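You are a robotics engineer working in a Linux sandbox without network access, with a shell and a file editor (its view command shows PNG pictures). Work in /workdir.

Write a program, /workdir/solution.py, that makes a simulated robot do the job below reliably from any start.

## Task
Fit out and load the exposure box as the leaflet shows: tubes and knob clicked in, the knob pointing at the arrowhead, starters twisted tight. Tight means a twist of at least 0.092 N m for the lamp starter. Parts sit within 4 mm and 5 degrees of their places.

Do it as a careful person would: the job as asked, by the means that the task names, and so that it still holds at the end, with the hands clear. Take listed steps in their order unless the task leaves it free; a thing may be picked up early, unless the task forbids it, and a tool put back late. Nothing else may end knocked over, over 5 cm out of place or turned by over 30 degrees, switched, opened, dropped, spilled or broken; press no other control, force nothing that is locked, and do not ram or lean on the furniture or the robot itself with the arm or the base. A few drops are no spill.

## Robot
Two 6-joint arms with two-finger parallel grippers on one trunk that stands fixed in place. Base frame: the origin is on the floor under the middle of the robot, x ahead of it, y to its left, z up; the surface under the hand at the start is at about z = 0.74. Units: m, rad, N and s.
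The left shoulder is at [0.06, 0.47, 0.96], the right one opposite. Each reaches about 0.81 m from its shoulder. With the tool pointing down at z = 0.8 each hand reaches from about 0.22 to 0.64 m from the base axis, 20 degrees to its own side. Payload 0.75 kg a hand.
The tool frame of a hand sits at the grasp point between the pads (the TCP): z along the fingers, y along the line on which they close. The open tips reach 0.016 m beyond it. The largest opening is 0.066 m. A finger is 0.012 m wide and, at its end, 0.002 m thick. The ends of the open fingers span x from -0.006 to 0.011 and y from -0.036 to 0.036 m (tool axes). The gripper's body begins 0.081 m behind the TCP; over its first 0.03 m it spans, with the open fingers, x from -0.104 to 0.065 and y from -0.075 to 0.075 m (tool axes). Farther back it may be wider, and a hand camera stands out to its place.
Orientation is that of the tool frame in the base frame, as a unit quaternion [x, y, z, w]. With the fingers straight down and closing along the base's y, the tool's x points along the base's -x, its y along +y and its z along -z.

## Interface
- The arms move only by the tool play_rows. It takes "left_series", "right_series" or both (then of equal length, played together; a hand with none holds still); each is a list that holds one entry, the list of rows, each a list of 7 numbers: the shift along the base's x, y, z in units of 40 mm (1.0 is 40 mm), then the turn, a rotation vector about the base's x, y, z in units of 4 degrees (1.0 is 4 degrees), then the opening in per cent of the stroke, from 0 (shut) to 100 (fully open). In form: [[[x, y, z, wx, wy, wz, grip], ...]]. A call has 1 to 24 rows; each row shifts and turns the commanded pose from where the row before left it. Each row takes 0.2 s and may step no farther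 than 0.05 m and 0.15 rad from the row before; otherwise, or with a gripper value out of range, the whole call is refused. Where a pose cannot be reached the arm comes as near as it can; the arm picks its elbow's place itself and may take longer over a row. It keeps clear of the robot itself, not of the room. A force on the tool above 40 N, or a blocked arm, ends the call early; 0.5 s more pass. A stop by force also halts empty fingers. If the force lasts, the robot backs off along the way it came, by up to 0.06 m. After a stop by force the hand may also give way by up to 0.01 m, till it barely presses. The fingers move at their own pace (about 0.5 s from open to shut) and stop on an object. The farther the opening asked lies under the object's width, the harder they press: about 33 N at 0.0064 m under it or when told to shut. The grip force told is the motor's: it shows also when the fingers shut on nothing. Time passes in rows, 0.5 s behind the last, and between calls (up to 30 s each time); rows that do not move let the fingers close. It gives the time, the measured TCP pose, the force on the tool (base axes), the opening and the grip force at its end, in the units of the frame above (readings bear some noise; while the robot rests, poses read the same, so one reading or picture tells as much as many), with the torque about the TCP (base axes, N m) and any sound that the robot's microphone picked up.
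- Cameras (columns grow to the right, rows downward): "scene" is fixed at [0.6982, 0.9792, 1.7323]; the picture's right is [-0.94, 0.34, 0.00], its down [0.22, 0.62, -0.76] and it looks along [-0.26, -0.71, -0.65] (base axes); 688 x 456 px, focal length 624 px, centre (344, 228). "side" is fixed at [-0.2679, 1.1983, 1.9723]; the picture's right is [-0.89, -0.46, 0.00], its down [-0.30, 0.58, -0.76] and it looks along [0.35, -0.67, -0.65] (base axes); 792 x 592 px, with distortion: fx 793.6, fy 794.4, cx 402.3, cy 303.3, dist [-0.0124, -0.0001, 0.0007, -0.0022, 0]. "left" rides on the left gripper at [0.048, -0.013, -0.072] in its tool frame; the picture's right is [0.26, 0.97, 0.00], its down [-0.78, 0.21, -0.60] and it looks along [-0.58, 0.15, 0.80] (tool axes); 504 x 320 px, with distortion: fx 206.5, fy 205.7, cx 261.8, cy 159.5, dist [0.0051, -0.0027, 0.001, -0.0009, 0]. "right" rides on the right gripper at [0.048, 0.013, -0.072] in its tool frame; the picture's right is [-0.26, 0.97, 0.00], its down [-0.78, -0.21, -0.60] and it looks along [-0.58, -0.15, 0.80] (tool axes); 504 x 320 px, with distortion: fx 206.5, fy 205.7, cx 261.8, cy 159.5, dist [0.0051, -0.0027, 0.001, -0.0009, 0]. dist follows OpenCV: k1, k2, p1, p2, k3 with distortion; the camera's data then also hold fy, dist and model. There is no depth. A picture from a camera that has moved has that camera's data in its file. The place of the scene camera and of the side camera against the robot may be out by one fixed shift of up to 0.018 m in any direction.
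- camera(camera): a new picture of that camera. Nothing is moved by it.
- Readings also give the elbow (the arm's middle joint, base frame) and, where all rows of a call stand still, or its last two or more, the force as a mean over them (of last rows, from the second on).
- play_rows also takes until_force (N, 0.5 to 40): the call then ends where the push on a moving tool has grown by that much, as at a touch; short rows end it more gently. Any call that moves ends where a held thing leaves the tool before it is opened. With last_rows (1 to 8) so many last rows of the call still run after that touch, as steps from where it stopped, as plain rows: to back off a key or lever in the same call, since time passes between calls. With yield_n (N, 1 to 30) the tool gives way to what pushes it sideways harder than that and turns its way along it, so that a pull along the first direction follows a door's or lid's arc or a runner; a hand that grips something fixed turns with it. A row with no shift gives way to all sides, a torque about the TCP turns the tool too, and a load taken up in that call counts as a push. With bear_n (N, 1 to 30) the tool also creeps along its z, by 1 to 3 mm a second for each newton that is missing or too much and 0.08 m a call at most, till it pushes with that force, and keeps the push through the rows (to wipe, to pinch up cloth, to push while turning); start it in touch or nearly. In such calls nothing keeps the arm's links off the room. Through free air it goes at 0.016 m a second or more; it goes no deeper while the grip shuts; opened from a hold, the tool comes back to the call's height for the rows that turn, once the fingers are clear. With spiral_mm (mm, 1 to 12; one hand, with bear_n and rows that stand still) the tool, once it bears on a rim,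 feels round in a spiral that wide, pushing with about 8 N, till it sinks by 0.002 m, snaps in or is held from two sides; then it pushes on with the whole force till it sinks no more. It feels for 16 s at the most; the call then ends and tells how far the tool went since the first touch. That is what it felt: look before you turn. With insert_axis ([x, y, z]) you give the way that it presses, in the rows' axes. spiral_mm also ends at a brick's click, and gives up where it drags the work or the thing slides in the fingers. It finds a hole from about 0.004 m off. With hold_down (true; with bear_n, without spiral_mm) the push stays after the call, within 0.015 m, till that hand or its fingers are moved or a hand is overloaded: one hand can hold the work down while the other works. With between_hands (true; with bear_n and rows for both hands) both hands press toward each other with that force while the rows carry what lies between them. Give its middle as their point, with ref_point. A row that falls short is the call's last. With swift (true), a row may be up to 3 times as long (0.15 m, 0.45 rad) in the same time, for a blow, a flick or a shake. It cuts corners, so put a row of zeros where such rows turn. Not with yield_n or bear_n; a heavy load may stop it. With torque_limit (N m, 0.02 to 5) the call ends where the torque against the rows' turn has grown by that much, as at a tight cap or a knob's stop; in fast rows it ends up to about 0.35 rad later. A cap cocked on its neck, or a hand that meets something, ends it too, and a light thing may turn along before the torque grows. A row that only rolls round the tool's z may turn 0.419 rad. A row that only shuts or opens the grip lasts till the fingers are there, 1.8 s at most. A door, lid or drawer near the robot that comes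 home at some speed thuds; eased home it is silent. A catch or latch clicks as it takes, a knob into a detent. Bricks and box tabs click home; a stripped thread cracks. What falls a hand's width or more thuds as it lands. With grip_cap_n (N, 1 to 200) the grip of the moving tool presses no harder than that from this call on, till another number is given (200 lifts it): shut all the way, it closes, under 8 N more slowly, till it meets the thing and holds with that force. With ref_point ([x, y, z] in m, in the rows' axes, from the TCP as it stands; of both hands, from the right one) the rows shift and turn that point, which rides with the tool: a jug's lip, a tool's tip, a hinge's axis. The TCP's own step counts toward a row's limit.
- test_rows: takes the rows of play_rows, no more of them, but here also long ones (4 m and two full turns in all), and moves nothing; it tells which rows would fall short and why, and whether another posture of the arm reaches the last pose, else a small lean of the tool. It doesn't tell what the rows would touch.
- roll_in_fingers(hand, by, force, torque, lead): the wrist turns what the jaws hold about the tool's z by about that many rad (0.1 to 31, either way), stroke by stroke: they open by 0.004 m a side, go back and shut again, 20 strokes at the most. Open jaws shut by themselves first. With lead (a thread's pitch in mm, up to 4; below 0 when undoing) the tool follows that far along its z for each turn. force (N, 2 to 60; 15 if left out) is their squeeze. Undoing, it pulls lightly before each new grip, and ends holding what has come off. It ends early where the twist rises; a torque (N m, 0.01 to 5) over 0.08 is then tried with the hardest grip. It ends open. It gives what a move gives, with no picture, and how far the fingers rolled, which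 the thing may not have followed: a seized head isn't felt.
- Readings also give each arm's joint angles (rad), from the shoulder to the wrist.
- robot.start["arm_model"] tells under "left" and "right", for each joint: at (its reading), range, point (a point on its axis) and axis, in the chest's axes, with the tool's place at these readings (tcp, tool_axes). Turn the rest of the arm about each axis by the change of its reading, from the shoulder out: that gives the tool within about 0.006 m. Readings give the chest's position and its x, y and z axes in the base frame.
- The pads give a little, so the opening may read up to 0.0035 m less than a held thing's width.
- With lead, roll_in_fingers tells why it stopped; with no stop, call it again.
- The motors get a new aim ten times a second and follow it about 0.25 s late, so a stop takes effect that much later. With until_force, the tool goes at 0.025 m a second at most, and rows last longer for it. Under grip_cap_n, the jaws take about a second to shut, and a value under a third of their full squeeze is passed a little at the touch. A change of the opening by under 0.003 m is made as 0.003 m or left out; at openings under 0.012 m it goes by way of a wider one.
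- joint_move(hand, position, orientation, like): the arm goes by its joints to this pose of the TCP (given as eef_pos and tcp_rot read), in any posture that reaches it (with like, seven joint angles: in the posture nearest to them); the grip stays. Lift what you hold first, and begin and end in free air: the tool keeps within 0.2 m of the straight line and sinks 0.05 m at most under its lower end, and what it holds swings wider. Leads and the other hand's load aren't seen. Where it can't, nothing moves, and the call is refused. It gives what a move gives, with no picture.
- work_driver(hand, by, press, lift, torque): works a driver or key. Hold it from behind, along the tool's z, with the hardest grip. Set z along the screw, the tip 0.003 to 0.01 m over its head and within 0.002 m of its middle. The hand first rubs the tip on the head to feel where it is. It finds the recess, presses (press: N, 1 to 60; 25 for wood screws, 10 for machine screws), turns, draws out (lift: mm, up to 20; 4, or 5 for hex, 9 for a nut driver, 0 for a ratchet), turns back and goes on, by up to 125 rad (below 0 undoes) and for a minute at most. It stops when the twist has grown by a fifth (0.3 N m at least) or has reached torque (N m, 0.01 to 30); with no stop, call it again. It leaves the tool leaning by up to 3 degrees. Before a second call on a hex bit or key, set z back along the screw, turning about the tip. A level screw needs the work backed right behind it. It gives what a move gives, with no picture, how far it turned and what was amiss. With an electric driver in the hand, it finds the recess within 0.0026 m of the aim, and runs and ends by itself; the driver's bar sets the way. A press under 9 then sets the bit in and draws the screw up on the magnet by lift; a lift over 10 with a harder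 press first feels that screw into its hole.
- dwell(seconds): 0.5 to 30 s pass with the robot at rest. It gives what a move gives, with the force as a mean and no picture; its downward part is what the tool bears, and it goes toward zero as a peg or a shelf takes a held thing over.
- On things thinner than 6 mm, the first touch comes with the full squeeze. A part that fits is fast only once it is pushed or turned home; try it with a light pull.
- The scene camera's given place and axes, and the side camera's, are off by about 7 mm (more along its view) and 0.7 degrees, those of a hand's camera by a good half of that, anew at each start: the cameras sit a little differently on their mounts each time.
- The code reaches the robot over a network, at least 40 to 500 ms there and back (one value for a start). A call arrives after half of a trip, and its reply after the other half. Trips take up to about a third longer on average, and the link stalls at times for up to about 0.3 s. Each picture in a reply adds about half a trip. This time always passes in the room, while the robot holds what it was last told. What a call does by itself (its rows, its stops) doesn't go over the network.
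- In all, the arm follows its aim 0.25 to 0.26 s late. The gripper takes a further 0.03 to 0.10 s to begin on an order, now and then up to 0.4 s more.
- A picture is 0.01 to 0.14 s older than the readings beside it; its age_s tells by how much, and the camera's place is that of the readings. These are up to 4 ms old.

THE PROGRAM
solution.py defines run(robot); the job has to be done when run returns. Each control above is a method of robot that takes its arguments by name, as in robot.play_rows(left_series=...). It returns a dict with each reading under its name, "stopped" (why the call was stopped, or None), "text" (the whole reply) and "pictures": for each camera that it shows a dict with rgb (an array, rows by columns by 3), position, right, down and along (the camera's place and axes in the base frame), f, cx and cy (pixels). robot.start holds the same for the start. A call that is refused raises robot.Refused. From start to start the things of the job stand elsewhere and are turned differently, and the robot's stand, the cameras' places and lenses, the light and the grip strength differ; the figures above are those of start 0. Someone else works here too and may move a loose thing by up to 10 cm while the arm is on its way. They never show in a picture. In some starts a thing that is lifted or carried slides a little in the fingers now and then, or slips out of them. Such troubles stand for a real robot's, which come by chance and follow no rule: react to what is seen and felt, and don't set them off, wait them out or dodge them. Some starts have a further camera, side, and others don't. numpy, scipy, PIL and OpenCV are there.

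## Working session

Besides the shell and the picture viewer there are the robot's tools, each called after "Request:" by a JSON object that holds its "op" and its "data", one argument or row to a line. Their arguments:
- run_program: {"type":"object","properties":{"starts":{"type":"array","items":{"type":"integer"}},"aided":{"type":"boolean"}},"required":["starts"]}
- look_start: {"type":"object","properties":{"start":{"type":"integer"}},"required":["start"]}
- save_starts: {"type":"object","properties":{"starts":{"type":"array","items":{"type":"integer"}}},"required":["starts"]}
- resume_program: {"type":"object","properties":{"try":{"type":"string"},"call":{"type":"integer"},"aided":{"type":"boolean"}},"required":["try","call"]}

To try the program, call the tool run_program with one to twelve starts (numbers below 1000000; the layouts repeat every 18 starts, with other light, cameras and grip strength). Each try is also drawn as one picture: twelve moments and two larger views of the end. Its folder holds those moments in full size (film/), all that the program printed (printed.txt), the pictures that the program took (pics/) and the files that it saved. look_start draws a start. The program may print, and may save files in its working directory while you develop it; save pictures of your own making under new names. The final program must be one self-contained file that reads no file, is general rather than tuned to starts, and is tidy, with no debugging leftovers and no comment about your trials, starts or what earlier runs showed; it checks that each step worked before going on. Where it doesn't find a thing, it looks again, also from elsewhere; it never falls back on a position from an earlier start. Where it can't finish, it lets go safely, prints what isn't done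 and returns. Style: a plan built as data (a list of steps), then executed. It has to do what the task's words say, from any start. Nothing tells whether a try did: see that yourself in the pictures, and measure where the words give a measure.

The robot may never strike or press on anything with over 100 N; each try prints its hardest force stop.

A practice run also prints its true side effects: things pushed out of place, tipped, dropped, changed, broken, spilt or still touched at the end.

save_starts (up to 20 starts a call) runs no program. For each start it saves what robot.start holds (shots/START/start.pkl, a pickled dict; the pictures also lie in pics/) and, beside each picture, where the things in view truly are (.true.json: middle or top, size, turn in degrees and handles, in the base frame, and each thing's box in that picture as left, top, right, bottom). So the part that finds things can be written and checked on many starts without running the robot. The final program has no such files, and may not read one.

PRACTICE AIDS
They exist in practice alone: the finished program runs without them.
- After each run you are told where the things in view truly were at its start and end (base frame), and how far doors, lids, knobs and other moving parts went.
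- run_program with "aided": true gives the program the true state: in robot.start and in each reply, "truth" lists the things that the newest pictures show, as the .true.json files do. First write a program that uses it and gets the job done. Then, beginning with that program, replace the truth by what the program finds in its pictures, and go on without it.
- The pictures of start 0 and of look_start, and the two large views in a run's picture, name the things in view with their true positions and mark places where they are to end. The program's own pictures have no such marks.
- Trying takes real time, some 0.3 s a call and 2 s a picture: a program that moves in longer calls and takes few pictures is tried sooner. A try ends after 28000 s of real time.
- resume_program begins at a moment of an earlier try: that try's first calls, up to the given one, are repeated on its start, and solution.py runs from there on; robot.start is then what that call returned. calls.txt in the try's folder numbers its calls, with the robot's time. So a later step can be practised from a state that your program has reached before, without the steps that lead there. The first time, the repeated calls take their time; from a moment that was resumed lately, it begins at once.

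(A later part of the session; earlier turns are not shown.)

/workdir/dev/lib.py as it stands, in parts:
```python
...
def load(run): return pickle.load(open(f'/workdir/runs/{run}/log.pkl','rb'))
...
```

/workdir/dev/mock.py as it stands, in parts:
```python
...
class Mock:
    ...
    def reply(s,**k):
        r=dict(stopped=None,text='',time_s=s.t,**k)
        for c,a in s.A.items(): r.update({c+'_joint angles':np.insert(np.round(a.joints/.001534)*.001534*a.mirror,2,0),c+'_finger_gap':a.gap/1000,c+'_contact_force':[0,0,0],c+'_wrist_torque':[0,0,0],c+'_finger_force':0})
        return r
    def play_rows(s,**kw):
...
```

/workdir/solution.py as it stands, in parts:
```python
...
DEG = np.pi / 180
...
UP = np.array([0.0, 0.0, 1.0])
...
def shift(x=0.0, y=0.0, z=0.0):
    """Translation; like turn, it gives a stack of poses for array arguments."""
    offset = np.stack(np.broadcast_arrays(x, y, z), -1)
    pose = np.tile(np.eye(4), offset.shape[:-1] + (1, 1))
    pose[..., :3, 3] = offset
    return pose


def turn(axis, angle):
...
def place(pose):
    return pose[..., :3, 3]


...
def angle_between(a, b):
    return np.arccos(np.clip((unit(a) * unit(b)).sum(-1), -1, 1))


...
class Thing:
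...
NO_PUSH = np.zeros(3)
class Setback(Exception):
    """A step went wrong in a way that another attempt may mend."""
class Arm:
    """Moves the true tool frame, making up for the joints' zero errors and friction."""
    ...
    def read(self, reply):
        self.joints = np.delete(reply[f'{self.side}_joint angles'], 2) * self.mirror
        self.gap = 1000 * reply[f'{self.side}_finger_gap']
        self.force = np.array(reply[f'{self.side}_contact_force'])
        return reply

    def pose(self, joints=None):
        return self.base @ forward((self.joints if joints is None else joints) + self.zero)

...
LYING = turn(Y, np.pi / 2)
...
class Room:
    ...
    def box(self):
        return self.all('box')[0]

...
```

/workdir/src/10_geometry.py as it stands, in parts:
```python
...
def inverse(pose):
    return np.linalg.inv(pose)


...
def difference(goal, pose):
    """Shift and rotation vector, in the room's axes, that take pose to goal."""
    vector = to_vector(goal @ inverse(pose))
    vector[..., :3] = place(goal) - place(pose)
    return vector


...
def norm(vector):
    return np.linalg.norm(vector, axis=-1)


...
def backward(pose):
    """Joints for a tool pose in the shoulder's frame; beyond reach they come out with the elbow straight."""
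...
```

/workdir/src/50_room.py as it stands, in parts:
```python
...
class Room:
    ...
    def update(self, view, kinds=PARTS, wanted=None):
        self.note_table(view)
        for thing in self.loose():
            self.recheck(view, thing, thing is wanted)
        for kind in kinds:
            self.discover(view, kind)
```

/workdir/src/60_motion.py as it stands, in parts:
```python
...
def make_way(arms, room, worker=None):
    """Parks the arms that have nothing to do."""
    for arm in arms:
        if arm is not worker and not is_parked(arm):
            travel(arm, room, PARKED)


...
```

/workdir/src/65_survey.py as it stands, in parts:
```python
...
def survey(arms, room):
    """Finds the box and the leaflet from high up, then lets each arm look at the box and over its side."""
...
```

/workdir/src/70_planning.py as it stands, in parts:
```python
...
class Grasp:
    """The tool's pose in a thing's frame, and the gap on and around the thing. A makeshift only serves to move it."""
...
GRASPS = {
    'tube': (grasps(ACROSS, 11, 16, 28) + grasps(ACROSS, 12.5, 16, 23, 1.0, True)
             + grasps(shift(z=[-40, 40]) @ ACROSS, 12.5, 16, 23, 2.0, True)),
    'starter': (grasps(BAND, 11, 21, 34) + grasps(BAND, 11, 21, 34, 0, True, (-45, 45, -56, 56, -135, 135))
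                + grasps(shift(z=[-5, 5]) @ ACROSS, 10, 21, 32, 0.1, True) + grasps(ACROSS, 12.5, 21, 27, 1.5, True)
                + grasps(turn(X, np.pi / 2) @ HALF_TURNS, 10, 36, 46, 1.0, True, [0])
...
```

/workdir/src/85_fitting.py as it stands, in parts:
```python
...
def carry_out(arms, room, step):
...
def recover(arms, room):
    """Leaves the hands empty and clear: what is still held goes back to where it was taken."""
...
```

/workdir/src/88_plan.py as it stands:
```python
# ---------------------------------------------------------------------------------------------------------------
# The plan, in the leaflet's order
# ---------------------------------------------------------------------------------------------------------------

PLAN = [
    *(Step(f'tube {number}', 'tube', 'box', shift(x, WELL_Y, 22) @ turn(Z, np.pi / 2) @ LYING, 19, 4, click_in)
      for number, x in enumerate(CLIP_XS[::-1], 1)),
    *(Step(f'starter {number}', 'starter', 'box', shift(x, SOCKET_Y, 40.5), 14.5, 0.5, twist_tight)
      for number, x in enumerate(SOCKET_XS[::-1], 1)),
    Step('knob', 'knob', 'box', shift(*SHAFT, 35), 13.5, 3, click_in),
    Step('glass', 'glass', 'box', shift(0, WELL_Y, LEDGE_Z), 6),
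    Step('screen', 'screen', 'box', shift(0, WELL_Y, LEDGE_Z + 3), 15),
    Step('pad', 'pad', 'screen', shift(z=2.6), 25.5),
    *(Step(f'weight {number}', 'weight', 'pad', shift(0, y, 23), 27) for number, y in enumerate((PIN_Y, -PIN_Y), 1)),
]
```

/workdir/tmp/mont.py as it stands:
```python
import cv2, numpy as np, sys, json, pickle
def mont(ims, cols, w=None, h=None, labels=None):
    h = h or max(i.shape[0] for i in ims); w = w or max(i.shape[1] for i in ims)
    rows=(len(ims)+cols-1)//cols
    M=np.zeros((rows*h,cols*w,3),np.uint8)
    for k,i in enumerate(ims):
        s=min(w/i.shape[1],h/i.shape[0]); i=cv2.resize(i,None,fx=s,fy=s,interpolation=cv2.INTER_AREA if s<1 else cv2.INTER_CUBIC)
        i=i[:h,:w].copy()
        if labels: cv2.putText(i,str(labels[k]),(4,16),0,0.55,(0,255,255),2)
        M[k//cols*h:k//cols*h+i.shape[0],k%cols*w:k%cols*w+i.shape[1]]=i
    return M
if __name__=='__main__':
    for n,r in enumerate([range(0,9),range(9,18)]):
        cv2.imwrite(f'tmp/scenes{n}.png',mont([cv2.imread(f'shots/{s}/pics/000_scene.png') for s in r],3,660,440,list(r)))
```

```bash
cd /workdir && cat dev/tools.py dev/mock.py dev/lib.py tmp/t7.py tmp/v3.py
```

```text
# development only
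import pickle as _pk, time as _time
np.set_printoptions(precision=1, suppress=True, linewidth=200)
class Rec:
    def __init__(s, robot):
        s._r = robot; s.start = robot.start; s.Refused = robot.Refused
        s.log = [('start', {}, s._strip(robot.start), {})]; s.truth = {}; s.time = 0; s.first = 0
    def _strip(s, r):
        r = dict(r)
        if r.get('pictures'): r['pictures'] = {c: {k: v for k, v in p.items() if k != 'rgb'} for c, p in r['pictures'].items()}
        return r
    def __getattr__(s, name):
        f = getattr(s._r, name)
        def call(**kw):
            r = f(**kw); s.log.append((name, kw, s._strip(r), {})); s.time = r.get('time_s', s.time); return r
        return call
    def tag(s, **kw): s.log[-1][3].update(kw)
    def save(s): _pk.dump(s.log, open('log.pkl', 'wb'))
def _wrap(cls, name, after):
    f = getattr(cls, name)
    def g(s, *a, **k):
        r = f(s, *a, **k); after(s, r, *a, **k); return r
    setattr(cls, name, g)
_wrap(Arm, 'view', lambda s, v: s.robot.tag(side=s.side, joints=s.joints, gap=s.gap, pose=v.pose, mount=s.mount, zero=s.zero, base=s.base, held=s.held and (s.held.kind, s.held.pose)))
_wrap(Arm, 'command', lambda s, r, aims, **k: s.robot.tag(side=s.side, joints=s.joints, aim=s.aim, aims=np.array(aims), pose=s.pose(), held=s.held and s.held.kind))
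_wrap(Arm, 'drive', lambda s, r, path, **k: s.robot.tag(path=np.array(path)))
def true_pose(t):
    c = np.array(t['centre']) * 1000 - [0, 0, 740]; a = t['yaw'] * DEG; n = t['name']
    kind = next(k for k in ('box', 'leaflet', 'rest', 'tube', 'starter', 'knob', 'glass', 'screen', 'pad', 'weight', '') if k in n)
    if kind == 'tube' or kind == 'starter' and 60 < t['tilt'] < 120: return kind, shift(*c) @ turn(Z, a) @ LYING
    if kind == 'starter': return kind, shift(*c) @ turn(Y, t['tilt'] * DEG)
    if kind == 'leaflet': return kind, shift(c[0], c[1], 0) @ turn(Z, a + 90 * DEG) @ shift(x=-96.5) @ turn(Y, 36 * DEG)
    return kind, shift(c[0], c[1], c[2] - 500 * t['size'][2]) @ turn(Z, a + 90 * DEG)
def extra(r):
    return [l for l in r['text'].split('\n') if l and not l.startswith(('left_', 'right_', 'time_s', 'chest', 'left joints', 'right joints'))]
def brief(A, r, label=''):
    x = [l for l in extra(r) if 'joints allow' not in l]
    print(label, 'F', np.array(r[A.side + '_contact_force']), 'Tz %.2f' % r[A.side + '_wrist_torque'][2], 'gap %.1f' % A.gap, *[l[:230] for l in x])
def checkpoint(robot, name, arms, room):
    n = len(robot.log) - 1 + robot.first
    _pk.dump((n, [{k: (v.__dict__ if isinstance(v, Thing) else v) for k, v in a.__dict__.items() if k != 'robot'} for a in arms], {k: ([t.__dict__ for t in v] if k == 'things' else v) for k, v in room.__dict__.items()}), open(f'ck_{name}.pkl', 'wb'))
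    return n
def restore(robot, path):
    robot.first, As, R = _pk.load(open(path, 'rb')); arms = []
    for d in As:
        a = Arm.__new__(Arm); a.__dict__.update(d); a.robot = robot; a.held = a.held and Thing(**a.held); arms.append(a)
    room = Room(); room.__dict__.update(R); room.things = [Thing(**t) for t in room.things]
    return arms, room
def truths(robot, room):
    """true things of the newest picture in the estimated world"""
    for e in robot.log[::-1]:
        if e[0] in ('camera', 'start'):
            T = [true_pose(t) for t in e[2].get('truth', [])]; break
    for e in robot.log:
        for t in e[2].get('truth', []):
            if 'box' in t['name']: return [Thing(k, room.box.pose @ inverse(true_pose(t)[1]) @ M) for k, M in T if k]
    return []
def true_error(robot, room, kind, pose):
    T = [t for t in truths(robot, room) if t.kind == kind]
    if not T: return 'unseen'
    t = min(T, key=lambda t: norm(place(t.pose) - place(pose)))
    return place(pose) - place(t.pose)
def run(robot):
    robot = Rec(robot)
    try: main(robot)
    finally: robot.save(); print('time', robot.time, 'cpu', round(_time.process_time()), 'calls', len(robot.log))
"""smoke test: python dev/mock.py START  (kinematic robot, crude pictures)"""
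import sys, pickle, numpy as np, cv2, os
os.chdir('/workdir/tmp'); S={}; exec(compile(open('/workdir/solution.py').read(),'solution.py','exec'),S); globals().update({k:v for k,v in S.items() if k[0]!='_'})
exec(open('/workdir/dev/tools.py').read().split('def true_pose')[1].split('def extra')[0].join(['def true_pose','']))
RGB=dict(teal=(52,80,95),steel=(170,180,180),white=(225,228,222),paper=(215,220,215),wood=(190,150,85),dark=(50,52,50),lilac=(180,175,220),green=(70,145,95),pink=(190,90,140),brown=(150,88,55),red=(190,62,57),hole=(60,20,20),ply=(190,155,100),plastic=(225,228,222),black=(50,52,50))
class Mock:
    class Refused(Exception): pass
    def __init__(s,k):
        s.start=pickle.load(open(f'/workdir/shots/{k}/start.pkl','rb')); import json,glob
        T={}
        for f in glob.glob(f'/workdir/shots/{k}/pics/*.true.json'):
            for t in json.load(open(f))['things']: T[t['name'],tuple(np.round(t['centre'],2))]=t
        s.start['truth']=list(T.values()); s.things=[Thing(*true_pose(t)) for t in T.values() if true_pose(t)[0] in SHAPES]; s.t=0
        s.A={c:Arm(s,c) for c in('left','right')}; s.cmd={c:forward(a.joints) for c,a in s.A.items()}; s.held={}
        pass
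    def reply(s,**k):
        r=dict(stopped=None,text='',time_s=s.t,**k)
        for c,a in s.A.items(): r.update({c+'_joint angles':np.insert(np.round(a.joints/.001534)*.001534*a.mirror,2,0),c+'_finger_gap':a.gap/1000,c+'_contact_force':[0,0,0],c+'_wrist_torque':[0,0,0],c+'_finger_force':0})
        return r
    def play_rows(s,**kw):
        for c,a in s.A.items():
            for row in kw.get(c+'_series',[[]])[0]:
                v=np.array(row[:6])*np.repeat([40,4*DEG],3); assert norm(v[:3])<=50 and norm(v[3:])<=.15 and 0<=row[6]<=100 and len(kw[c+'_series'][0])<=24
                s.cmd[c]=displaced(s.cmd[c],v); q=backward(s.cmd[c]); a.joints=np.clip(a.joints,q-.95*a.leads(a.joints,np.ones(6),np.zeros(3)),q-.95*a.leads(a.joints,-np.ones(6),np.zeros(3))); s.t+=.2; g=row[6]*.66
                if c in s.held:
                    t,M=s.held[c]; t.pose=a.pose()@M
                    if g<=a.gap: continue
                    del s.held[c]
                if g<a.gap:
                    for t in s.things:
                        ys=np.linspace(-a.gap/2,a.gap/2,67); d=t.shape.distance(transform(inverse(t.pose)@a.pose(),np.c_[0*ys+3,ys,0*ys+11]))
                        if t.kind not in('box','rest') and (d<0).any() and np.ptp(ys[d<0])>g:
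                            g=np.ptp(ys[d<0]); s.held[c]=t,shift(y=-ys[d<0].mean())@inverse(a.pose())@t.pose
                a.gap=g
        s.t+=.7; return s.reply()
    def camera(s,camera):
        a=s.A[camera]; p=dict(s.start['pictures'][camera],dist=[0]*5); v=View(p,a.pose()@a.mount); s.t+=.5
        px=np.stack(np.meshgrid(np.arange(504.),np.arange(320.)),-1).reshape(-1,2); R=v.rays(px); P=v.on_level(px,0)
        im=np.where(((P[:,0]>190)&(P[:,0]<850)&(abs(P[:,1])<700))[:,None],(140.,117,94),(110.,130,125)); D=np.full(len(px),1e5)
        for t in s.things:
            M=inverse(t.pose)@v.pose; k=np.flatnonzero(norm(np.cross(unit(R),transform(inverse(M),[t.shape.middle])[0]))<t.shape.radius)
            if not len(k): continue
            d,c,f=t.shape.cast(place(M),R[k]@M[:3,:3].T); h=d<D[k]; D[k[h]]=d[h]
            for n in set(c[h]): m=h&(c==n); im[k[m]]=np.outer(np.array([.7,.82,1,.88])[f[m]],RGB[n])
        im=im.reshape(320,504,3).astype(np.uint8)
        for side in(-1,1):
            for part in(np.vstack([FINGER_TIP,FINGER_WAIST]),KNUCKLE): cv2.fillConvexPoly(im,cv2.convexHull((16*v.pixels(transform(inverse(a.mount),on_finger(part,a.gap,side)))).astype(np.int32)),(35,35,35),cv2.LINE_AA,4)
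        return dict(pictures={camera:dict(p,rgb=im)},text='',stopped=None,truth=s.start['truth'])
    def __getattr__(s,n): return lambda **k: s.reply()
S['run'](Mock(int(sys.argv[1])))
"""loads the sources as one namespace, for offline work"""
import glob as _g, pickle, json, os, time, sys
sys.path.insert(0,'/workdir/tmp')
for _f in sorted(_g.glob('/workdir/src/[1-8]*.py')): exec(compile(open(_f).read(),_f,'exec'))
from mont import mont
np.set_printoptions(precision=2,suppress=True,linewidth=200)
def load(run): return pickle.load(open(f'/workdir/runs/{run}/log.pkl','rb'))
_maps={}
def picture(run,log,i,cam):
    if run not in _maps:
        m={}
        for c in('left','right','scene','side'):
            files=sorted(_g.glob(f'/workdir/runs/{run}/pics/*_{c}.png'),key=lambda f:int(os.path.basename(f).split('_')[0]))
            idx=[k for k,e in enumerate(log) if c in (e[2].get('pictures') or {})]
            m.update({(k,c):f for k,f in zip(idx[::-1],files[::-1])})
        _maps[run]=m
    return dict(log[i][2]['pictures'][cam],rgb=cv2.imread(_maps[run][i,cam])[:,:,::-1].copy())
def draw(v,items=(),k=2,mask=False,gamma=0.75):
    im=255*(np.clip(v.rgb[:,:,::-1],0,255)/255)**gamma
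    if mask: im[...,2]+=60*(1-v.free)
    im=cv2.resize(np.clip(im,0,255).astype(np.uint8),None,fx=k,fy=k,interpolation=cv2.INTER_CUBIC)
    for kind,M in items:
        for p in (visible_edges(v,SHAPES[kind],M,())[1]+0.5)*k-0.5: cv2.circle(im,(int(p[0]*16),int(p[1]*16)),12,(0,0,255),-1,cv2.LINE_AA,4)
    return im
def show(ims,cols,w,h,labels=None): cv2.imwrite('/workdir/tmp/a.png',mont(ims,cols,w,h,labels) if labels else mont(ims,cols,w,h))
def told(p):
    M=shift(*(np.array(p['position'])*1000-[0,0,740])); M[:3,:3]=Rotation.from_matrix(np.array([p['right'],p['down'],p['along']]).T).as_matrix(); return M
def tcp(r,s):
    M=shift(*(np.array(r[s+'_eef_pos'])*1000-[0,0,740])); M[:3,:3]=Rotation.from_quat(r[s+'_tcp_rot']).as_matrix(); return M
def plot(D,w=420,h=280,title='',dots=False,x=None):
    D=np.asarray(D,float).reshape(len(D),-1); im=np.full((h,w,3),255,np.uint8); lo,hi=min(D.min(),0),max(D.max(),0)+1e-9
    x=np.arange(len(D)) if x is None else np.asarray(x,float); xs=35+(x-x.min())/max(np.ptp(x),1e-9)*(w-45); fy=lambda y:h-12-(y-lo)/(hi-lo)*(h-30)
    st=10**np.floor(np.log10((hi-lo)/2)); st*=2 if (hi-lo)/st>10 else 1
    for y in np.arange(np.ceil(lo/st)*st,hi,st): cv2.line(im,(30,int(fy(y))),(w,int(fy(y))),(215,215,215) if abs(y)>1e-9 else (0,0,0)); cv2.putText(im,f'{y:g}'[:5],(0,int(fy(y))+4),0,.38,(0,0,0))
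    for c,d in zip([(0,0,220),(0,160,0),(220,0,0),(0,170,220),(200,0,200),(120,120,120)],D.T):
        P=np.c_[xs,fy(d)].astype(np.int32)
        if dots:
            for p in P: cv2.circle(im,tuple(p),2,c,-1)
        else: cv2.polylines(im,[P],False,c,1,cv2.LINE_AA)
    cv2.putText(im,f'{title} x:{x.min():.3g}..{x.max():.3g}',(40,12),0,.45,(0,0,0)); return im
exec(open('/workdir/dev/tools.py').read().split('def true_pose')[1].split('def extra')[0].join(['def true_pose','']))
_casts={}
def cast_of(run,log,side):
    if (run,side) not in _casts:
        c=[View(picture(run,log,i,side),np.eye(4)).table_cast() for i in [i for i,e in enumerate(log) if e[0]=='camera' and e[1]['camera']==side][:10]]
        _casts[run,side]=np.median([x for x in c if x is not None],0)
    return _casts[run,side]
def views(run,whats,log=None):
    """(view, tags, true things in the estimated world) with the final calibration"""
    log=log or load(run); cal={t['side']:t['cal'] for _,_,_,t in log if 'cal' in t}
    tb=[true_pose(t)[1] for e in log for t in e[2].get('truth',[]) if 'box' in t['name']][0]; W=views.W=cal["right"][3]@inverse(tb)
    for i,(n,kw,r,t) in enumerate(log):
        if n=='camera' and t.get('what') in whats:
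            zero,base,mount=cal[t['side']][:3]; v=View(picture(run,log,i,t['side']),base@forward(t['joints']+zero)@mount,cast_of(run,log,t['side']))
            for side,part in product((-1,1),(np.vstack([FINGER_TIP,FINGER_WAIST,FINGER_ROOT]),KNUCKLE)): v.cover(transform(inverse(mount),on_finger(part,t['gap'],side)))
            T=[true_pose(x) for x in r['truth']]
            yield v,t,[Thing(k,W@M) for k,M in T if k in SHAPES]
def crop(v,items,k=3,pad=12):
    uv=np.vstack([v.project(transform(M,SHAPES[kd].points)) for kd,M in items]); lo=np.clip(uv.min(0)-pad,0,v.size-8).astype(int)*k; hi=np.clip(uv.max(0)+pad,8,v.size).astype(int)*k
    return draw(v,items,k)[lo[1]:hi[1],lo[0]:hi[0]]
RUNS8=[f'008_start{n}' for n in(0,2,3,6,10,15)]
def layout(k):
    """arms and a room from the truth of a saved start"""
    class R: start=pickle.load(open(f'/workdir/shots/{k}/start.pkl','rb'))
    T={}
    for f in _g.glob(f'/workdir/shots/{k}/pics/*.true.json'):
        for t in json.load(open(f))['things']: T[t['name'],tuple(np.round(t['centre'],2))]=t
    room=Room(); room.things+=[Thing(*true_pose(t)) for t in T.values() if true_pose(t)[0] in SHAPES]
    room.box.fitted=True; room.bare=(GRID[...,0]>room.box.pose[0,3]-200)&(abs(GRID[...,1])<650)
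    return [Arm(R,'left'),Arm(R,'right')],room
def shots_of(run,whats,log=None):
    """(index, view as the program had it, tags, true things in the estimated world)"""
    log=log or load(run); cal={t['side']:t['cal'] for _,_,_,t in log if 'cal' in t}
    tb=[true_pose(t)[1] for e in log for t in e[2].get('truth',[]) if 'box' in t['name']][0]; W=views.W=cal["right"][3]@inverse(tb)
    for i,(n,kw,r,t) in enumerate(log):
        if n=='camera' and t.get('what') in whats:
            v=View(picture(run,log,i,t['side']),t['pose'],cast_of(run,log,t['side']))
            for side,part in product((-1,1),(np.vstack([FINGER_TIP,FINGER_WAIST,FINGER_ROOT]),KNUCKLE)): v.cover(transform(inverse(t['mount']),on_finger(part,t['gap'],side)))
            yield i,v,t,[Thing(k,W@M) for k,M in map(true_pose,r['truth']) if k in SHAPES]
exec(open('/workdir/dev/lib.py').read())
GO=[(s.kind,s) for s in PLAN]
for k in map(int,sys.argv[1:]):
    arms,room=layout(k); out=[]; t0=time.time()
    for kind,G in GO:
        G=base_of(room,G).pose@G.pose; c=[t for t in room.all(kind) if not t.fitted]
        if not c: out.append(kind+'?'); continue
        th=min(c,key=lambda t:norm(t.middle-place(G))); o=kind[:2]+':'
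        for n in range(5):
            leg=next_leg(arms,room,th,G,36*DEG)
            if not leg: o+="FAIL"+str(place(th.pose).round()); th.fitted=True; break
            tl=lambda M:int(round(angle_between(M[:3,2],-UP)/DEG))
            lv=leg.end@inverse(th.pose)@leg.tool; th.pose=leg.end
            o+=f'{leg.arm.side[0].upper()}{tl(leg.tool)}>{tl(lv)}'+('*' if leg.grasp.cost>.5 else '')+('' if leg.last else f'({th.pose[0,3]:.0f},{th.pose[1,3]:.0f})')
            if leg.last: th.fitted=True; break
        out.append(o)
    print(k,place(room.box.pose)[:2],f'{time.time()-t0:.0f}s',*out,flush=True)
exec(open('/workdir/dev/lib.py').read())
ims=[];lab=[]
for run in sys.argv[2:]:
    log=load(run)
    for i,(n,kw,r,t) in enumerate(log):
        if n=='camera' and t.get('what') in sys.argv[1].split(','):
            v=View(picture(run,log,i,t['side']),t['pose']); it=[]
            if t['held']: it=[(t['held'][0],t['pose']@inverse(t['mount'])@t['held'][1])]
            ims.append(draw(v,[],2)[40:520,200:900]); lab.append(f"{i} {t['what']}")
show(ims,4,400,274,lab)
```

```bash
cd /workdir && cat dev/e9.py && ls runs runs/013* && cat > src/90_main.py <<'E'
def persist(arms, room, step):
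    """Carries out a step, starting over after each setback."""
    for attempt in range(1, ATTEMPTS + 1):
        try:
            return carry_out(arms, room, step)
        except Setback as setback:
            print(f'{step.name}, attempt {attempt}: {setback}')
            recover(arms, room)
    raise Setback(f'gave up on {step.name}')


def run(robot):
    arms, room, waiting = [Arm(robot, 'left'), Arm(robot, 'right')], Room(), list(PLAN)
    try:
        survey(arms, room)
        while waiting:
            persist(arms, room, waiting[0])
            print(f'{waiting.pop(0).name}: done')
    except (Setback, robot.Refused) as trouble:
        print(f'Stopped: {trouble}. Not done: {", ".join(step.name for step in waiting)}.')
    try:
        recover(arms, room)
        make_way(arms, room)
    except (Setback, robot.Refused) as trouble:
        print(f'The arms are not parked: {trouble}.')
E
sed -i 's/^PLAN = \[/ATTEMPTS = 5\nPLAN = [/' src/88_plan.py
cat > build.sh <<'E'
#!/bin/bash
# build.sh [dev files]  -> solution.py ; without an argument the final program
cd /workdir
files=$(ls src/[1-9]*.py); if [ -n "$1" ]; then files="$files dev/tools.py $*"; fi
python - $files <<'P'
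import sys
open('solution.py','w').write('\n\n\n'.join(open(f).read().strip('\n') for f in sys.argv[1:])+'\n')
P
python -c "import ast;ast.parse(open('/workdir/solution.py').read())" && wc -l solution.py
E
cat > dev/tools.py <<'E'
# development only
import pickle as _pk, time as _time, sys as _sys, traceback as _tb
np.set_printoptions(precision=1, suppress=True, linewidth=200)
def _callers():
    f, out = _sys._getframe(2), []
    while f:
        if f.f_code.co_name not in ('g', 'call', '<lambda>', '<module>'): out.append(f.f_code.co_name)
        if f.f_code.co_name == 'run': break
        f = f.f_back
    return out[::-1]
class Rec:
    def __init__(s, robot):
        s._r = robot; s.start = robot.start; s.Refused = robot.Refused; s.step = 'survey'; s.room = None
        s.log = [('start', {}, s._strip(robot.start), {})]; s.time = 0; s.first = 0; Rec.me = s
    def _strip(s, r):
        r = dict(r)
        if r.get('pictures'): r['pictures'] = {c: {k: v for k, v in p.items() if k != 'rgb'} for c, p in r['pictures'].items()}
        return r
    def __getattr__(s, name):
        f = getattr(s._r, name)
        def call(**kw):
            r = f(**kw); s.log.append((name, kw, s._strip(r), dict(step=s.step, stack=_callers(), cpu=_time.process_time()))); s.time = r.get('time_s', s.time); return r
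        return call
    def tag(s, **kw): s.log[-1][3].update(kw)
    def note(s, *a): s.log[-1][3].setdefault('notes', []).append(' '.join(map(str, a)))
    def save(s): _pk.dump(s.log, open('log.pkl', 'wb'))
def _wrap(cls, name, after):
    f = getattr(cls, name)
    def g(s, *a, **k):
        r = f(s, *a, **k); after(s, r, *a, **k); return r
    setattr(cls, name, g)
def _after(name, after):
    f = globals()[name]
    def g(*a, **k):
        r = f(*a, **k); after(r, *a, **k); return r
    globals()[name] = g
def _things(room): return room and [(t.kind, t.pose, t.fitted) for t in room.things]
_wrap(Arm, 'view', lambda s, v: s.robot.tag(side=s.side, joints=s.joints, gap=s.gap, pose=v.pose, mount=s.mount, zero=s.zero, base=s.base, cast=v.cast, held=s.held and (s.held.kind, s.held.pose), things=_things(s.robot.room)))
_wrap(Arm, 'command', lambda s, r, aims, **k: s.robot.tag(side=s.side, joints=s.joints, aim=s.aim, aims=np.array(aims), pose=s.pose(), held=s.held and (s.held.kind, s.held.pose)))
_wrap(Arm, 'drive', lambda s, r, path, push=NO_PUSH, **k: s.robot.tag(path=np.array(path), push=push, goal=s.pose(path[-1])))
_wrap(Room, '__init__', lambda s, r: setattr(Rec.me, 'room', s))
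_wrap(Room, 'update', lambda s, r, *a, **k: Rec.me.tag(things_after=_things(s)))
_wrap(Setback, '__init__', lambda s, r, text: Rec.me.note('SETBACK', text))
_after('look_in_hand', lambda v, arm: Rec.me.tag(held_after=arm.held.pose))
_after('as_seen', lambda M, view, room, arm, base: Rec.me.tag(as_seen=M))
_after('misfit', lambda r, *a: Rec.me.note('misfit', np.round(r[0], 1), np.round(r[1] / DEG, 1)))
_after('next_leg', lambda l, arms, room, thing, *a: Rec.me.note('leg', l and (l.arm.side, GRASPS[thing.kind].index(l.grasp), l.grasp.width, round(angle_between(l.tool[:3, Z], -UP) / DEG), place(thing.pose), place(l.end), l.last)))
def true_pose(t):
    c = np.array(t['centre']) * 1000 - [0, 0, 740]; a = t['yaw'] * DEG; n = t['name']
    kind = next(k for k in ('box', 'leaflet', 'rest', 'tube', 'starter', 'knob', 'glass', 'screen', 'pad', 'weight', '') if k in n)
    if kind == 'tube' or kind == 'starter' and 60 < t['tilt'] < 120: return kind, shift(*c) @ turn(Z, a) @ LYING
    if kind == 'starter': return kind, shift(*c) @ turn(Y, t['tilt'] * DEG)
    if kind == 'leaflet': return kind, shift(c[0], c[1], 0) @ turn(Z, a + 90 * DEG) @ shift(x=-96.5) @ turn(Y, 36 * DEG)
    return kind, shift(c[0], c[1], c[2] - 500 * t['size'][2]) @ turn(Z, a + 90 * DEG)
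def extra(r):
    return [l for l in r['text'].split('\n') if l and not l.startswith(('left_', 'right_', 'time_s', 'chest', 'left joints', 'right joints'))]
def checkpoint(robot, name, arms, room):
    n = len(robot.log) - 1 + robot.first
    _pk.dump((n, [{k: (v.__dict__ if isinstance(v, (Thing, Grasp)) else v) for k, v in a.__dict__.items() if k != 'robot'} for a in arms], {k: ([t.__dict__ for t in v] if k == 'things' else v) for k, v in room.__dict__.items()}), open(f'ck_{n}_{name.replace(" ", "")}.pkl', 'wb'))
    return n
def restore(robot, path):
    robot.first, As, R = _pk.load(open(path, 'rb')); arms = []
    for d in As:
        a = Arm.__new__(Arm); a.__dict__.update(d); a.robot = robot; a.held = a.held and Thing(**a.held); a.grasp = a.grasp and Grasp(**a.grasp); arms.append(a)
    room = Room(); room.__dict__.update(R); room.things = [Thing(**t) for t in room.things]
    return arms, room
_persist, _run = persist, run
def persist(arms, room, step):
    Rec.me.step = step.name; checkpoint(Rec.me, step.name, arms, room); Rec.me.tag(box=room.box.pose); Rec.me.save()
    return _persist(arms, room, step)
_print = print
def print(*a):
    if not str(a[0]).endswith(': done'): _print(f'[{len(Rec.me.log) - 1}]', *a)
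def run(robot):
    robot = Rec(robot)
    try: globals().get('main', _run)(robot)
    finally: robot.save(); _print('time', robot.time, 'cpu', round(_time.process_time()), 'calls', len(robot.log))
E
echo "# whole program, logged" > dev/all.py
python - <<'E'
import re
s=open('/workdir/dev/mock.py').read()
s=s.replace("s.t+=.7; return s.reply()","""s.t+=.7; r=s.reply()
        fr=sys._getframe(); names=[]
        while fr: names.append(fr.f_code.co_name); fr=fr.f_back
        if 'push_till_snap' in names: r['text']='heard: snap'
        if 'twist_tight' in names: r['left_wrist_torque']=r['right_wrist_torque']=[0,0,.25]
        return r""")
open('/workdir/dev/mock.py','w').write(s)
E
./build.sh dev/all.py && time timeout 550 python dev/mock.py 0
```

```text
def yaw_of(robot, A, kind, near):
    r = robot.camera(camera=A.side)
    T = [t for t in r['truth'] if kind in t['name']]
    t = min(T, key=lambda t: norm(np.array(t['centre'][:2]) * 1000 - near[:2]))
    return t['yaw'], t['centre'][2], t['tilt']
def main(robot):
    arms, room = restore(robot, '/workdir/runs/012_start1/ck_in.pkl'); A = arms[1]; A.read(robot.start)
    c = place(A.pose() @ A.held.pose); P = A.pose()
    print('j6', A.joints[5], yaw_of(robot, A, 'starter', c))
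    for k in range(1, 19):
        G = shift(*c) @ turn(Z, -k * 8 * DEG) @ shift(*-c) @ P
        r = A.glide(G, push=-4 * UP); d = difference(A.pose(), P)
        print(k * 8, 'got %.1f' % (d[5] / DEG), d[:3], 'T %.2f' % r['right_wrist_torque'][2], 'lag %.0f' % (1000 * (A.aim - A.joints)[5]), 'F', A.force, 'gap %.1f' % A.gap, yaw_of(robot, A, 'starter', c), [l for l in extra(r) if 'joints allow' not in l])
runs:
002_start1
003_start1
004_start1
005_start1
006_start0
006_start11
006_start13
006_start8
007_start0
007_start6
008_start0
008_start10
008_start15
008_start2
008_start3
008_start6
009_start2
010_start11
010_start2
011_start2
012_start0
012_start1
013_start1

runs/013_start1:
calls.txt
film
film.png
log.pkl
pics
printed.txt
solution.py
1652 solution.py
[91] tube 1, attempt 1: the tube is 15.4 mm and 1.7 degrees off its place
[109] tube 1, attempt 2: the tube is 14.0 mm and 1.4 degrees off its place
[129] tube 1, attempt 3: the tube is 15.6 mm and 1.8 degrees off its place
[131] tube 1, attempt 4: no grasp takes a tube to its place
[133] tube 1, attempt 5: no grasp takes a tube to its place
[135] Stopped: gave up on tube 1. Not done: tube 1, tube 2, tube 3, starter 1, starter 2, starter 3, knob, glass, screen, pad, weight 1, weight 2.
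time 258.9999999999958 cpu 72 calls 139
real	1m0.111s
user	1m8.092s
sys	0m3.683s
```

```bash
cd /workdir && python - <<'E'
s=open('/workdir/dev/mock.py').read()
s=s.replace("""    def play_rows(s,**kw):
""","""    def play_rows(s,**kw):
        fr=sys._getframe(); names=[]
        while fr: names.append(fr.f_code.co_name); fr=fr.f_back
""").replace("""        fr=sys._getframe(); names=[]
        while fr: names.append(fr.f_code.co_name); fr=fr.f_back
        if 'push_till""","""        if 'push_till""").replace("q=backward(s.cmd[c]); a.joints=","q=backward(s.cmd[c]); a.joints=a.joints if 'push_till_snap' in names else ")
open('/workdir/dev/mock.py','w').write(s)
E
cat > dev/tr.py <<'E'
"""trace: python dev/tr.py RUN [first last | step]"""
exec(open('/workdir/dev/lib.py').read())
np.set_printoptions(precision=1)
run=sys.argv[1]; log=load(run) if run!='mock' else pickle.load(open('/workdir/tmp/log.pkl','rb'))
a=sys.argv[2:]
tb=[true_pose(t)[1] for e in log for t in e[2].get('truth',[]) if 'box' in t['name']]; eb=[t['box'] for *_,t in log if 'box' in t]
W=eb[0]@inverse(tb[0]) if tb and eb else None
def V(v,d=1): return '('+','.join(f'{x:.{d}f}' for x in v)+')'
if not a:
    last=None
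    for i,(n,kw,r,t) in enumerate(log):
        if t.get('step')!=last: last=t.get('step'); print(f"\n{i} t={r.get('time_s',0):.0f} cpu={t.get('cpu',0):.0f} {last}:",end=' ')
        for x in t.get('notes',[]): print(f'[{i}]',x,end=' ')
        if r.get('stopped'): print(f'[{i}] STOP',r['stopped'][:40],end=' ')
    print(); sys.exit()
for i,(n,kw,r,t) in enumerate(log):
    if not (int(a[0])<=i<=int(a[1]) if a[0].isdigit() else t.get('step','').replace(' ','')==a[0]): continue
    st='>'.join(x for x in t.get('stack',[])[-4:] if x not in('command','drive','run','persist','carry_out','view')); s=t.get('side')
    o=f'{i} {s and s[0]} {st}'
    if n=='play_rows':
        o+=' '+V(place(t['pose']))
        if 'goal' in t: o+=' err'+V(place(t['pose'])-place(t['goal']))
        if np.any(t.get('push',0)): o+=f" push{-t['push'][2]:.0f}"
        if 'travel' not in st: o+=' F'+V(r[s+'_contact_force'],0)+f" g{1000*r[s+'_finger_gap']:.1f}"
        if 'twist' in st: o+=f" Tz{r[s+'_wrist_torque'][2]:.2f} j6 {t['joints'][5]/DEG:.0f}"
        if t['held'] and 'travel' not in st: o+=' held'+V(place(t['pose']@t['held'][1]))
        o+=' '.join(' '+l[:90] for l in r['text'].split('\n') if l.startswith('heard') or 'reach' in l)+(' STOP '+r['stopped'][:60] if r.get('stopped') else '')
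    elif n=='camera':
        if 'as_seen' in t: o+=' seen'+V(place(t['as_seen']@t['pose']@inverse(t['mount']))-place(t['pose']@inverse(t['mount'])))
        if 'held_after' in t:
            d=difference(t['held_after'],t['held'][1]); o+=' inhand'+V(d[:3])+V(d[3:]/DEG)
            if W is not None:
                P=t['pose']@inverse(t['mount'])@t['held_after']; T=[W@M for k,M in map(true_pose,r['truth']) if k==t['held'][0]]
                if T: M=min(T,key=lambda M:norm(place(M)-place(P))); o+=' est-true'+V(place(P)-place(M))+' tilt%.1f'%min(x['tilt'] if true_pose(x)[0]==t['held'][0] and norm(place(W@true_pose(x)[1])-place(M))<.1 else 999 for x in r['truth'])
    print(o,*t.get('notes',[]))
E
./build.sh dev/all.py && time timeout 570 python dev/mock.py 0; python dev/tr.py mock
```

```text
1652 solution.py
[149] starter 1, attempt 1: the starter is 4.9 mm and 0.6 degrees off its place
[234] starter 2, attempt 1: the starter is 4.1 mm and 0.5 degrees off its place
[262] starter 2, attempt 2: the starter is 4.2 mm and 0.1 degrees off its place
[344] starter 3, attempt 1: the starter is 4.1 mm and 0.3 degrees off its place
[373] starter 3, attempt 2: the starter is 3.9 mm and 0.5 degrees off its place
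[401] starter 3, attempt 3: the starter is 3.8 mm and 0.3 degrees off its place
[430] starter 3, attempt 4: the starter is 3.9 mm and 0.6 degrees off its place
[458] starter 3, attempt 5: the starter is 4.7 mm and 0.7 degrees off its place
[460] Stopped: gave up on starter 3. Not done: starter 3, knob, glass, screen, pad, weight 1, weight 2.
time 756.1000000000231 cpu 135 calls 464

1 t=5 cpu=1 survey: [74] leg ('right', 0, 16, 0, array([ 445.3, -352. ,   13.9]), array([424.4,   0.5,  22.8]), np.True_) 
75 t=161 cpu=47 tube 1: [90] misfit 2.0 0.0 [90] leg ('right', 0, 16, 0, array([ 478. , -365.8,   13.3]), array([384.4,   0.5,  22.8]), np.True_) 
91 t=186 cpu=51 tube 2: [106] misfit 2.0 0.1 [106] leg ('right', 0, 16, 0, array([ 610.4, -426.7,    8.5]), array([344.4,   0.4,  22.7]), np.True_) 
107 t=212 cpu=55 tube 3: [123] misfit 2.0 0.1 [123] leg ('right', 0, 21, 0, array([ 352.6, -255.7,   17.9]), array([ 439.6, -141.5,   41.3]), np.True_) 
124 t=239 cpu=59 starter 1: [149] misfit 4.9 0.6 [149] SETBACK the starter is 4.9 mm and 0.6 degrees off its place [151] leg ('right', 0, 21, 1, array([ 437.9, -143.7,   37.3]), array([ 439.6, -141.5,   41.3]), np.True_) [178] misfit 2.7 0.2 [178] leg ('right', 13, 21, 0, array([ 311.4, -279.1,   10. ]), array([ 435. , -295. ,   10.5]), np.False_) 
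179 t=323 cpu=74 starter 2: [192] leg ('right', 8, 21, 45, array([ 435.3, -295.2,   10.5]), array([ 450., -325.,   18.]), np.False_) [207] leg ('right', 0, 21, 0, array([ 450.1, -325.2,   18. ]), array([ 394.6, -141.5,   41.3]), np.True_) [234] misfit 4.1 0.5 [234] SETBACK the starter is 4.1 mm and 0.5 degrees off its place [236] leg ('right', 0, 21, 0, array([ 393.4, -143. ,   37.8]), array([ 394.6, -141.5,   41.3]), np.True_) [262] misfit 4.2 0.1 [262] SETBACK the starter is 4.2 mm and 0.1 degrees off its place [264] leg ('right', 0, 21, 0, array([ 393. , -142.8,   37.7]), array([ 394.6, -141.5,   41.3]), np.True_) [291] misfit 2.0 0.2 [291] leg ('right', 35, 36, 0, array([ 373.9, -394.1,   10.2]), array([ 450. , -325. ,   10.5]), np.False_) 
292 t=499 cpu=101 starter 3: [304] leg ('right', 8, 21, 45, array([ 450.2, -325.4,   10.5]), array([ 450., -310.,   18.]), np.False_) [318] leg ('right', 0, 21, 0, array([ 450. , -309.7,   18. ]), array([ 349.6, -141.6,   41.3]), np.True_) [344] misfit 4.1 0.3 [344] SETBACK the starter is 4.1 mm and 0.3 degrees off its place [346] leg ('right', 0, 21, 0, array([ 347.9, -142.8,   37.8]), array([ 349.6, -141.6,   41.3]), np.True_) [373] misfit 3.9 0.5 [373] SETBACK the starter is 3.9 mm and 0.5 degrees off its place [375] leg ('right', 0, 21, 0, array([ 348.1, -142.9,   37.9]), array([ 349.6, -141.6,   41.3]), np.True_) [401] misfit 3.8 0.3 [401] SETBACK the starter is 3.8 mm and 0.3 degrees off its place [403] leg ('right', 0, 21, 0, array([ 348.3, -143.3,   38.1]), array([ 349.6, -141.6,   41.3]), np.True_) [430] misfit 3.9 0.6 [430] SETBACK the starter is 3.9 mm and 0.6 degrees off its place [432] leg ('right', 0, 21, 1, array([ 348.4, -143.3,   37.9]), array([ 349.6, -141.6,   41.3]), np.True_) [458] misfit 4.7 0.7 [458] SETBACK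 the starter is 4.7 mm and 0.7 degrees off its place [460] SETBACK gave up on starter 3 
real	1m48.352s
user	2m7.312s
sys	0m7.550s
```

Request:
{"op": "run_program", "data": {
  "starts": [0,3,8],
  "aided": true
}}

```text
start 0: the program ran to its end; ended at 311 s after 168 calls; force stops 0; side effects: none; picture: runs/014_start0/film.png
truly, at the start (base frame, m): framed glass middle [0.557, 0.316, 0.749], turned -170.0 degrees; pink coated screen middle [0.288, 0.374, 0.754], turned 105.0 degrees; pressure pad middle [0.236, -0.295, 0.765], turned -94.0 degrees; red ring weight middle [0.486, -0.538, 0.75], turned -110.0 degrees; red ring weight middle [0.26, -0.443, 0.75], turned -105.0 degrees; lamp tube middle [0.445, -0.353, 0.753], turned -111.0 degrees; lamp starter middle [0.312, -0.279, 0.75], turned 87.0 degrees; lamp tube middle [0.478, -0.366, 0.753], turned -111.0 degrees; lamp starter middle [0.353, -0.256, 0.758], turned -60.0 degrees; lamp tube middle [0.61, -0.427, 0.748], turned 88.0 degrees; lamp starter middle [0.374, -0.394, 0.75], turned -162.0 degrees; timer knob middle [0.355, -0.517, 0.748], turned 97.0 degrees; exposure box middle [0.385, -0.049, 0.767], turned -90.0 degrees; tube rest middle [0.479, -0.366, 0.746], turned -111.0 degrees; exposure leaflet middle [0.631, -0.058, 0.873], turned -92.0 degrees
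truly, at the end (base frame, m): framed glass middle [0.557, 0.316, 0.749], turned -170.0 degrees; pink coated screen middle [0.288, 0.374, 0.754], turned 105.0 degrees; pressure pad middle [0.236, -0.295, 0.765], turned -94.0 degrees; red ring weight middle [0.486, -0.538, 0.75], turned -110.0 degrees; red ring weight middle [0.26, -0.443, 0.75], turned -105.0 degrees; lamp tube middle [0.427, 0.0, 0.762], turned -90.0 degrees; lamp starter middle [0.312, -0.279, 0.75], turned 87.0 degrees; lamp tube middle [0.385, 0.0, 0.762], turned -90.0 degrees; lamp starter middle [0.353, -0.256, 0.758], turned -60.0 degrees; lamp tube middle [0.476, -0.306, 0.753], turned 68.0 degrees; lamp starter middle [0.374, -0.394, 0.75], turned -162.0 degrees; timer knob middle [0.355, -0.517, 0.748], turned 97.0 degrees; tube rest middle [0.489, -0.368, 0.746], turned -112.0 degrees
[134] tube 3, attempt 1: the fingers met something at the tube
[141] tube 3, attempt 2: the fingers met something at the tube
[147] tube 3, attempt 3: the fingers met something at the tube
[153] tube 3, attempt 4: the fingers met something at the tube
[163] tube 3, attempt 5: the fingers met something at the tube
[165] Stopped: gave up on tube 3. Not done: tube 3, starter 1, starter 2, starter 3, knob, glass, screen, pad, weight 1, weight 2.
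time 311.0 cpu 36 calls 169

start 3: the program ran to its end; ended at 2465 s after 1110 calls; force stops 0; side effects: none; picture: runs/014_start3/film.png
truly, at the start (base frame, m): framed glass middle [0.649, 0.422, 0.749], turned 77.0 degrees; pink coated screen middle [0.427, 0.395, 0.754], turned -81.0 degrees; pressure pad middle [0.306, -0.217, 0.765], turned -123.0 degrees; red ring weight middle [0.282, -0.342, 0.75], turned -9.0 degrees; red ring weight middle [0.632, -0.327, 0.75], turned 166.0 degrees; lamp tube middle [0.483, -0.281, 0.753], turned -92.0 degrees; lamp starter middle [0.563, -0.134, 0.75], turned -155.0 degrees; lamp tube middle [0.519, -0.282, 0.753], turned -92.0 degrees; lamp starter middle [0.499, -0.153, 0.758], turned -102.0 degrees; lamp tube middle [0.555, -0.284, 0.753], turned -92.0 degrees; lamp starter middle [0.408, -0.242, 0.75], turned 18.0 degrees; timer knob middle [0.437, -0.383, 0.748], turned -17.0 degrees; exposure box middle [0.435, 0.051, 0.767], turned -90.0 degrees; tube rest middle [0.52, -0.282, 0.746], turned -92.0 degrees; exposure leaflet middle [0.728, -0.016, 0.873], turned -85.0 degrees
truly, at the end (base frame, m): framed glass middle [0.649, 0.422, 0.749], turned 77.0 degrees; pink coated screen middle [0.427, 0.395, 0.754], turned -81.0 degrees; pressure pad middle [0.306, -0.217, 0.765], turned -123.0 degrees; red ring weight middle [0.282, -0.342, 0.75], turned -9.0 degrees; red ring weight middle [0.632, -0.327, 0.75], turned 166.0 degrees; lamp tube middle [0.477, 0.1, 0.762], turned -90.0 degrees; lamp starter middle [0.563, -0.134, 0.75], turned -155.0 degrees; lamp tube middle [0.416, 0.12, 0.756], turned -87.0 degrees; lamp starter middle [0.499, -0.153, 0.758], turned -102.0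 degrees; lamp tube middle [0.435, 0.1, 0.762], turned -90.0 degrees; lamp starter middle [0.408, -0.242, 0.75], turned 18.0 degrees; timer knob middle [0.437, -0.383, 0.748], turned -17.0 degrees; tube rest middle [0.531, -0.282, 0.746], turned -92.0 degrees
[80] tube 1, attempt 1: the fingers met something at the tube
[103] tube 1, attempt 2: the fingers met something at the tube
[110] tube 1, attempt 3: the fingers met something at the tube
[116] tube 1, attempt 4: the fingers met something at the tube
[197] tube 2, attempt 1: the tube is not fast
[234] tube 2, attempt 2: the tube is not fast
[265] tube 2, attempt 3: the tube is not fast
[293] tube 2, attempt 4: the fingers met something at the tube
[480] tube 3, attempt 1: no tube was found
[636] tube 3, attempt 2: no tube was found
[792] tube 3, attempt 3: no tube was found
[948] tube 3, attempt 4: no tube was found
[1104] tube 3, attempt 5: no tube was found
[1106] Stopped: gave up on tube 3. Not done: tube 3, starter 1, starter 2, starter 3, knob, glass, screen, pad, weight 1, weight 2.
time 2464.6 cpu 72 calls 1111

start 8: the program ran to its end; ended at 299 s after 114 calls; force stops 0; side effects: none; picture: runs/014_start8/film.png
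truly, at the start (base frame, m): framed glass middle [0.551, 0.42, 0.749], turned -126.0 degrees; pink coated screen middle [0.281, 0.45, 0.754], turned -89.0 degrees; pressure pad middle [0.269, -0.324, 0.765], turned -134.0 degrees; red ring weight middle [0.294, -0.5, 0.75], turned -45.0 degrees; red ring weight middle [0.314, -0.155, 0.75], turned 124.0 degrees; lamp tube middle [0.449, -0.254, 0.753], turned -89.0 degrees; lamp starter middle [0.496, -0.138, 0.75], turned 94.0 degrees; lamp tube middle [0.569, -0.221, 0.748], turned 94.0 degrees; lamp starter middle [0.406, -0.154, 0.758], turned -97.0 degrees; lamp tube middle [0.547, -0.378, 0.748], turned 5.0 degrees; lamp starter middle [0.382, -0.325, 0.75], turned 51.0 degrees; timer knob middle [0.422, -0.419, 0.748], turned 168.0 degrees; exposure box middle [0.385, 0.051, 0.767], turned -90.0 degrees; tube rest middle [0.486, -0.253, 0.746], turned -89.0 degrees; exposure leaflet middle [0.732, 0.033, 0.873], turned -96.0 degrees
truly, at the end (base frame, m): framed glass middle [0.551, 0.42, 0.749], turned -126.0 degrees; pink coated screen middle [0.281, 0.45, 0.754], turned -89.0 degrees; pressure pad middle [0.269, -0.324, 0.765], turned -134.0 degrees; red ring weight middle [0.294, -0.5, 0.75], turned -45.0 degrees; red ring weight middle [0.314, -0.155, 0.75], turned 124.0 degrees; lamp tube middle [0.23, -0.039, 0.748], turned -90.0 degrees; lamp starter middle [0.496, -0.138, 0.75], turned 94.0 degrees; lamp tube middle [0.569, -0.221, 0.748], turned 94.0 degrees; lamp starter middle [0.406, -0.154, 0.758], turned -97.0 degrees; lamp tube middle [0.547, -0.378, 0.748], turned 5.0 degrees; lamp starter middle [0.382, -0.325, 0.75], turned 51.0 degrees; timer knob middle [0.422, -0.419, 0.748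], turned 168.0 degrees; tube rest middle [0.485, -0.255, 0.746], turned -90.0 degrees
[93] tube 1, attempt 1: the fingers met something at the tube
[103] tube 1, attempt 2: the fingers met something at the tube
[105] tube 1, attempt 3: no grasp takes a tube to its place
[107] tube 1, attempt 4: no grasp takes a tube to its place
[109] tube 1, attempt 5: no grasp takes a tube to its place
[111] Stopped: gave up on tube 1. Not done: tube 1, tube 2, tube 3, starter 1, starter 2, starter 3, knob, glass, screen, pad, weight 1, weight 2.
time 299.0 cpu 51 calls 115
```

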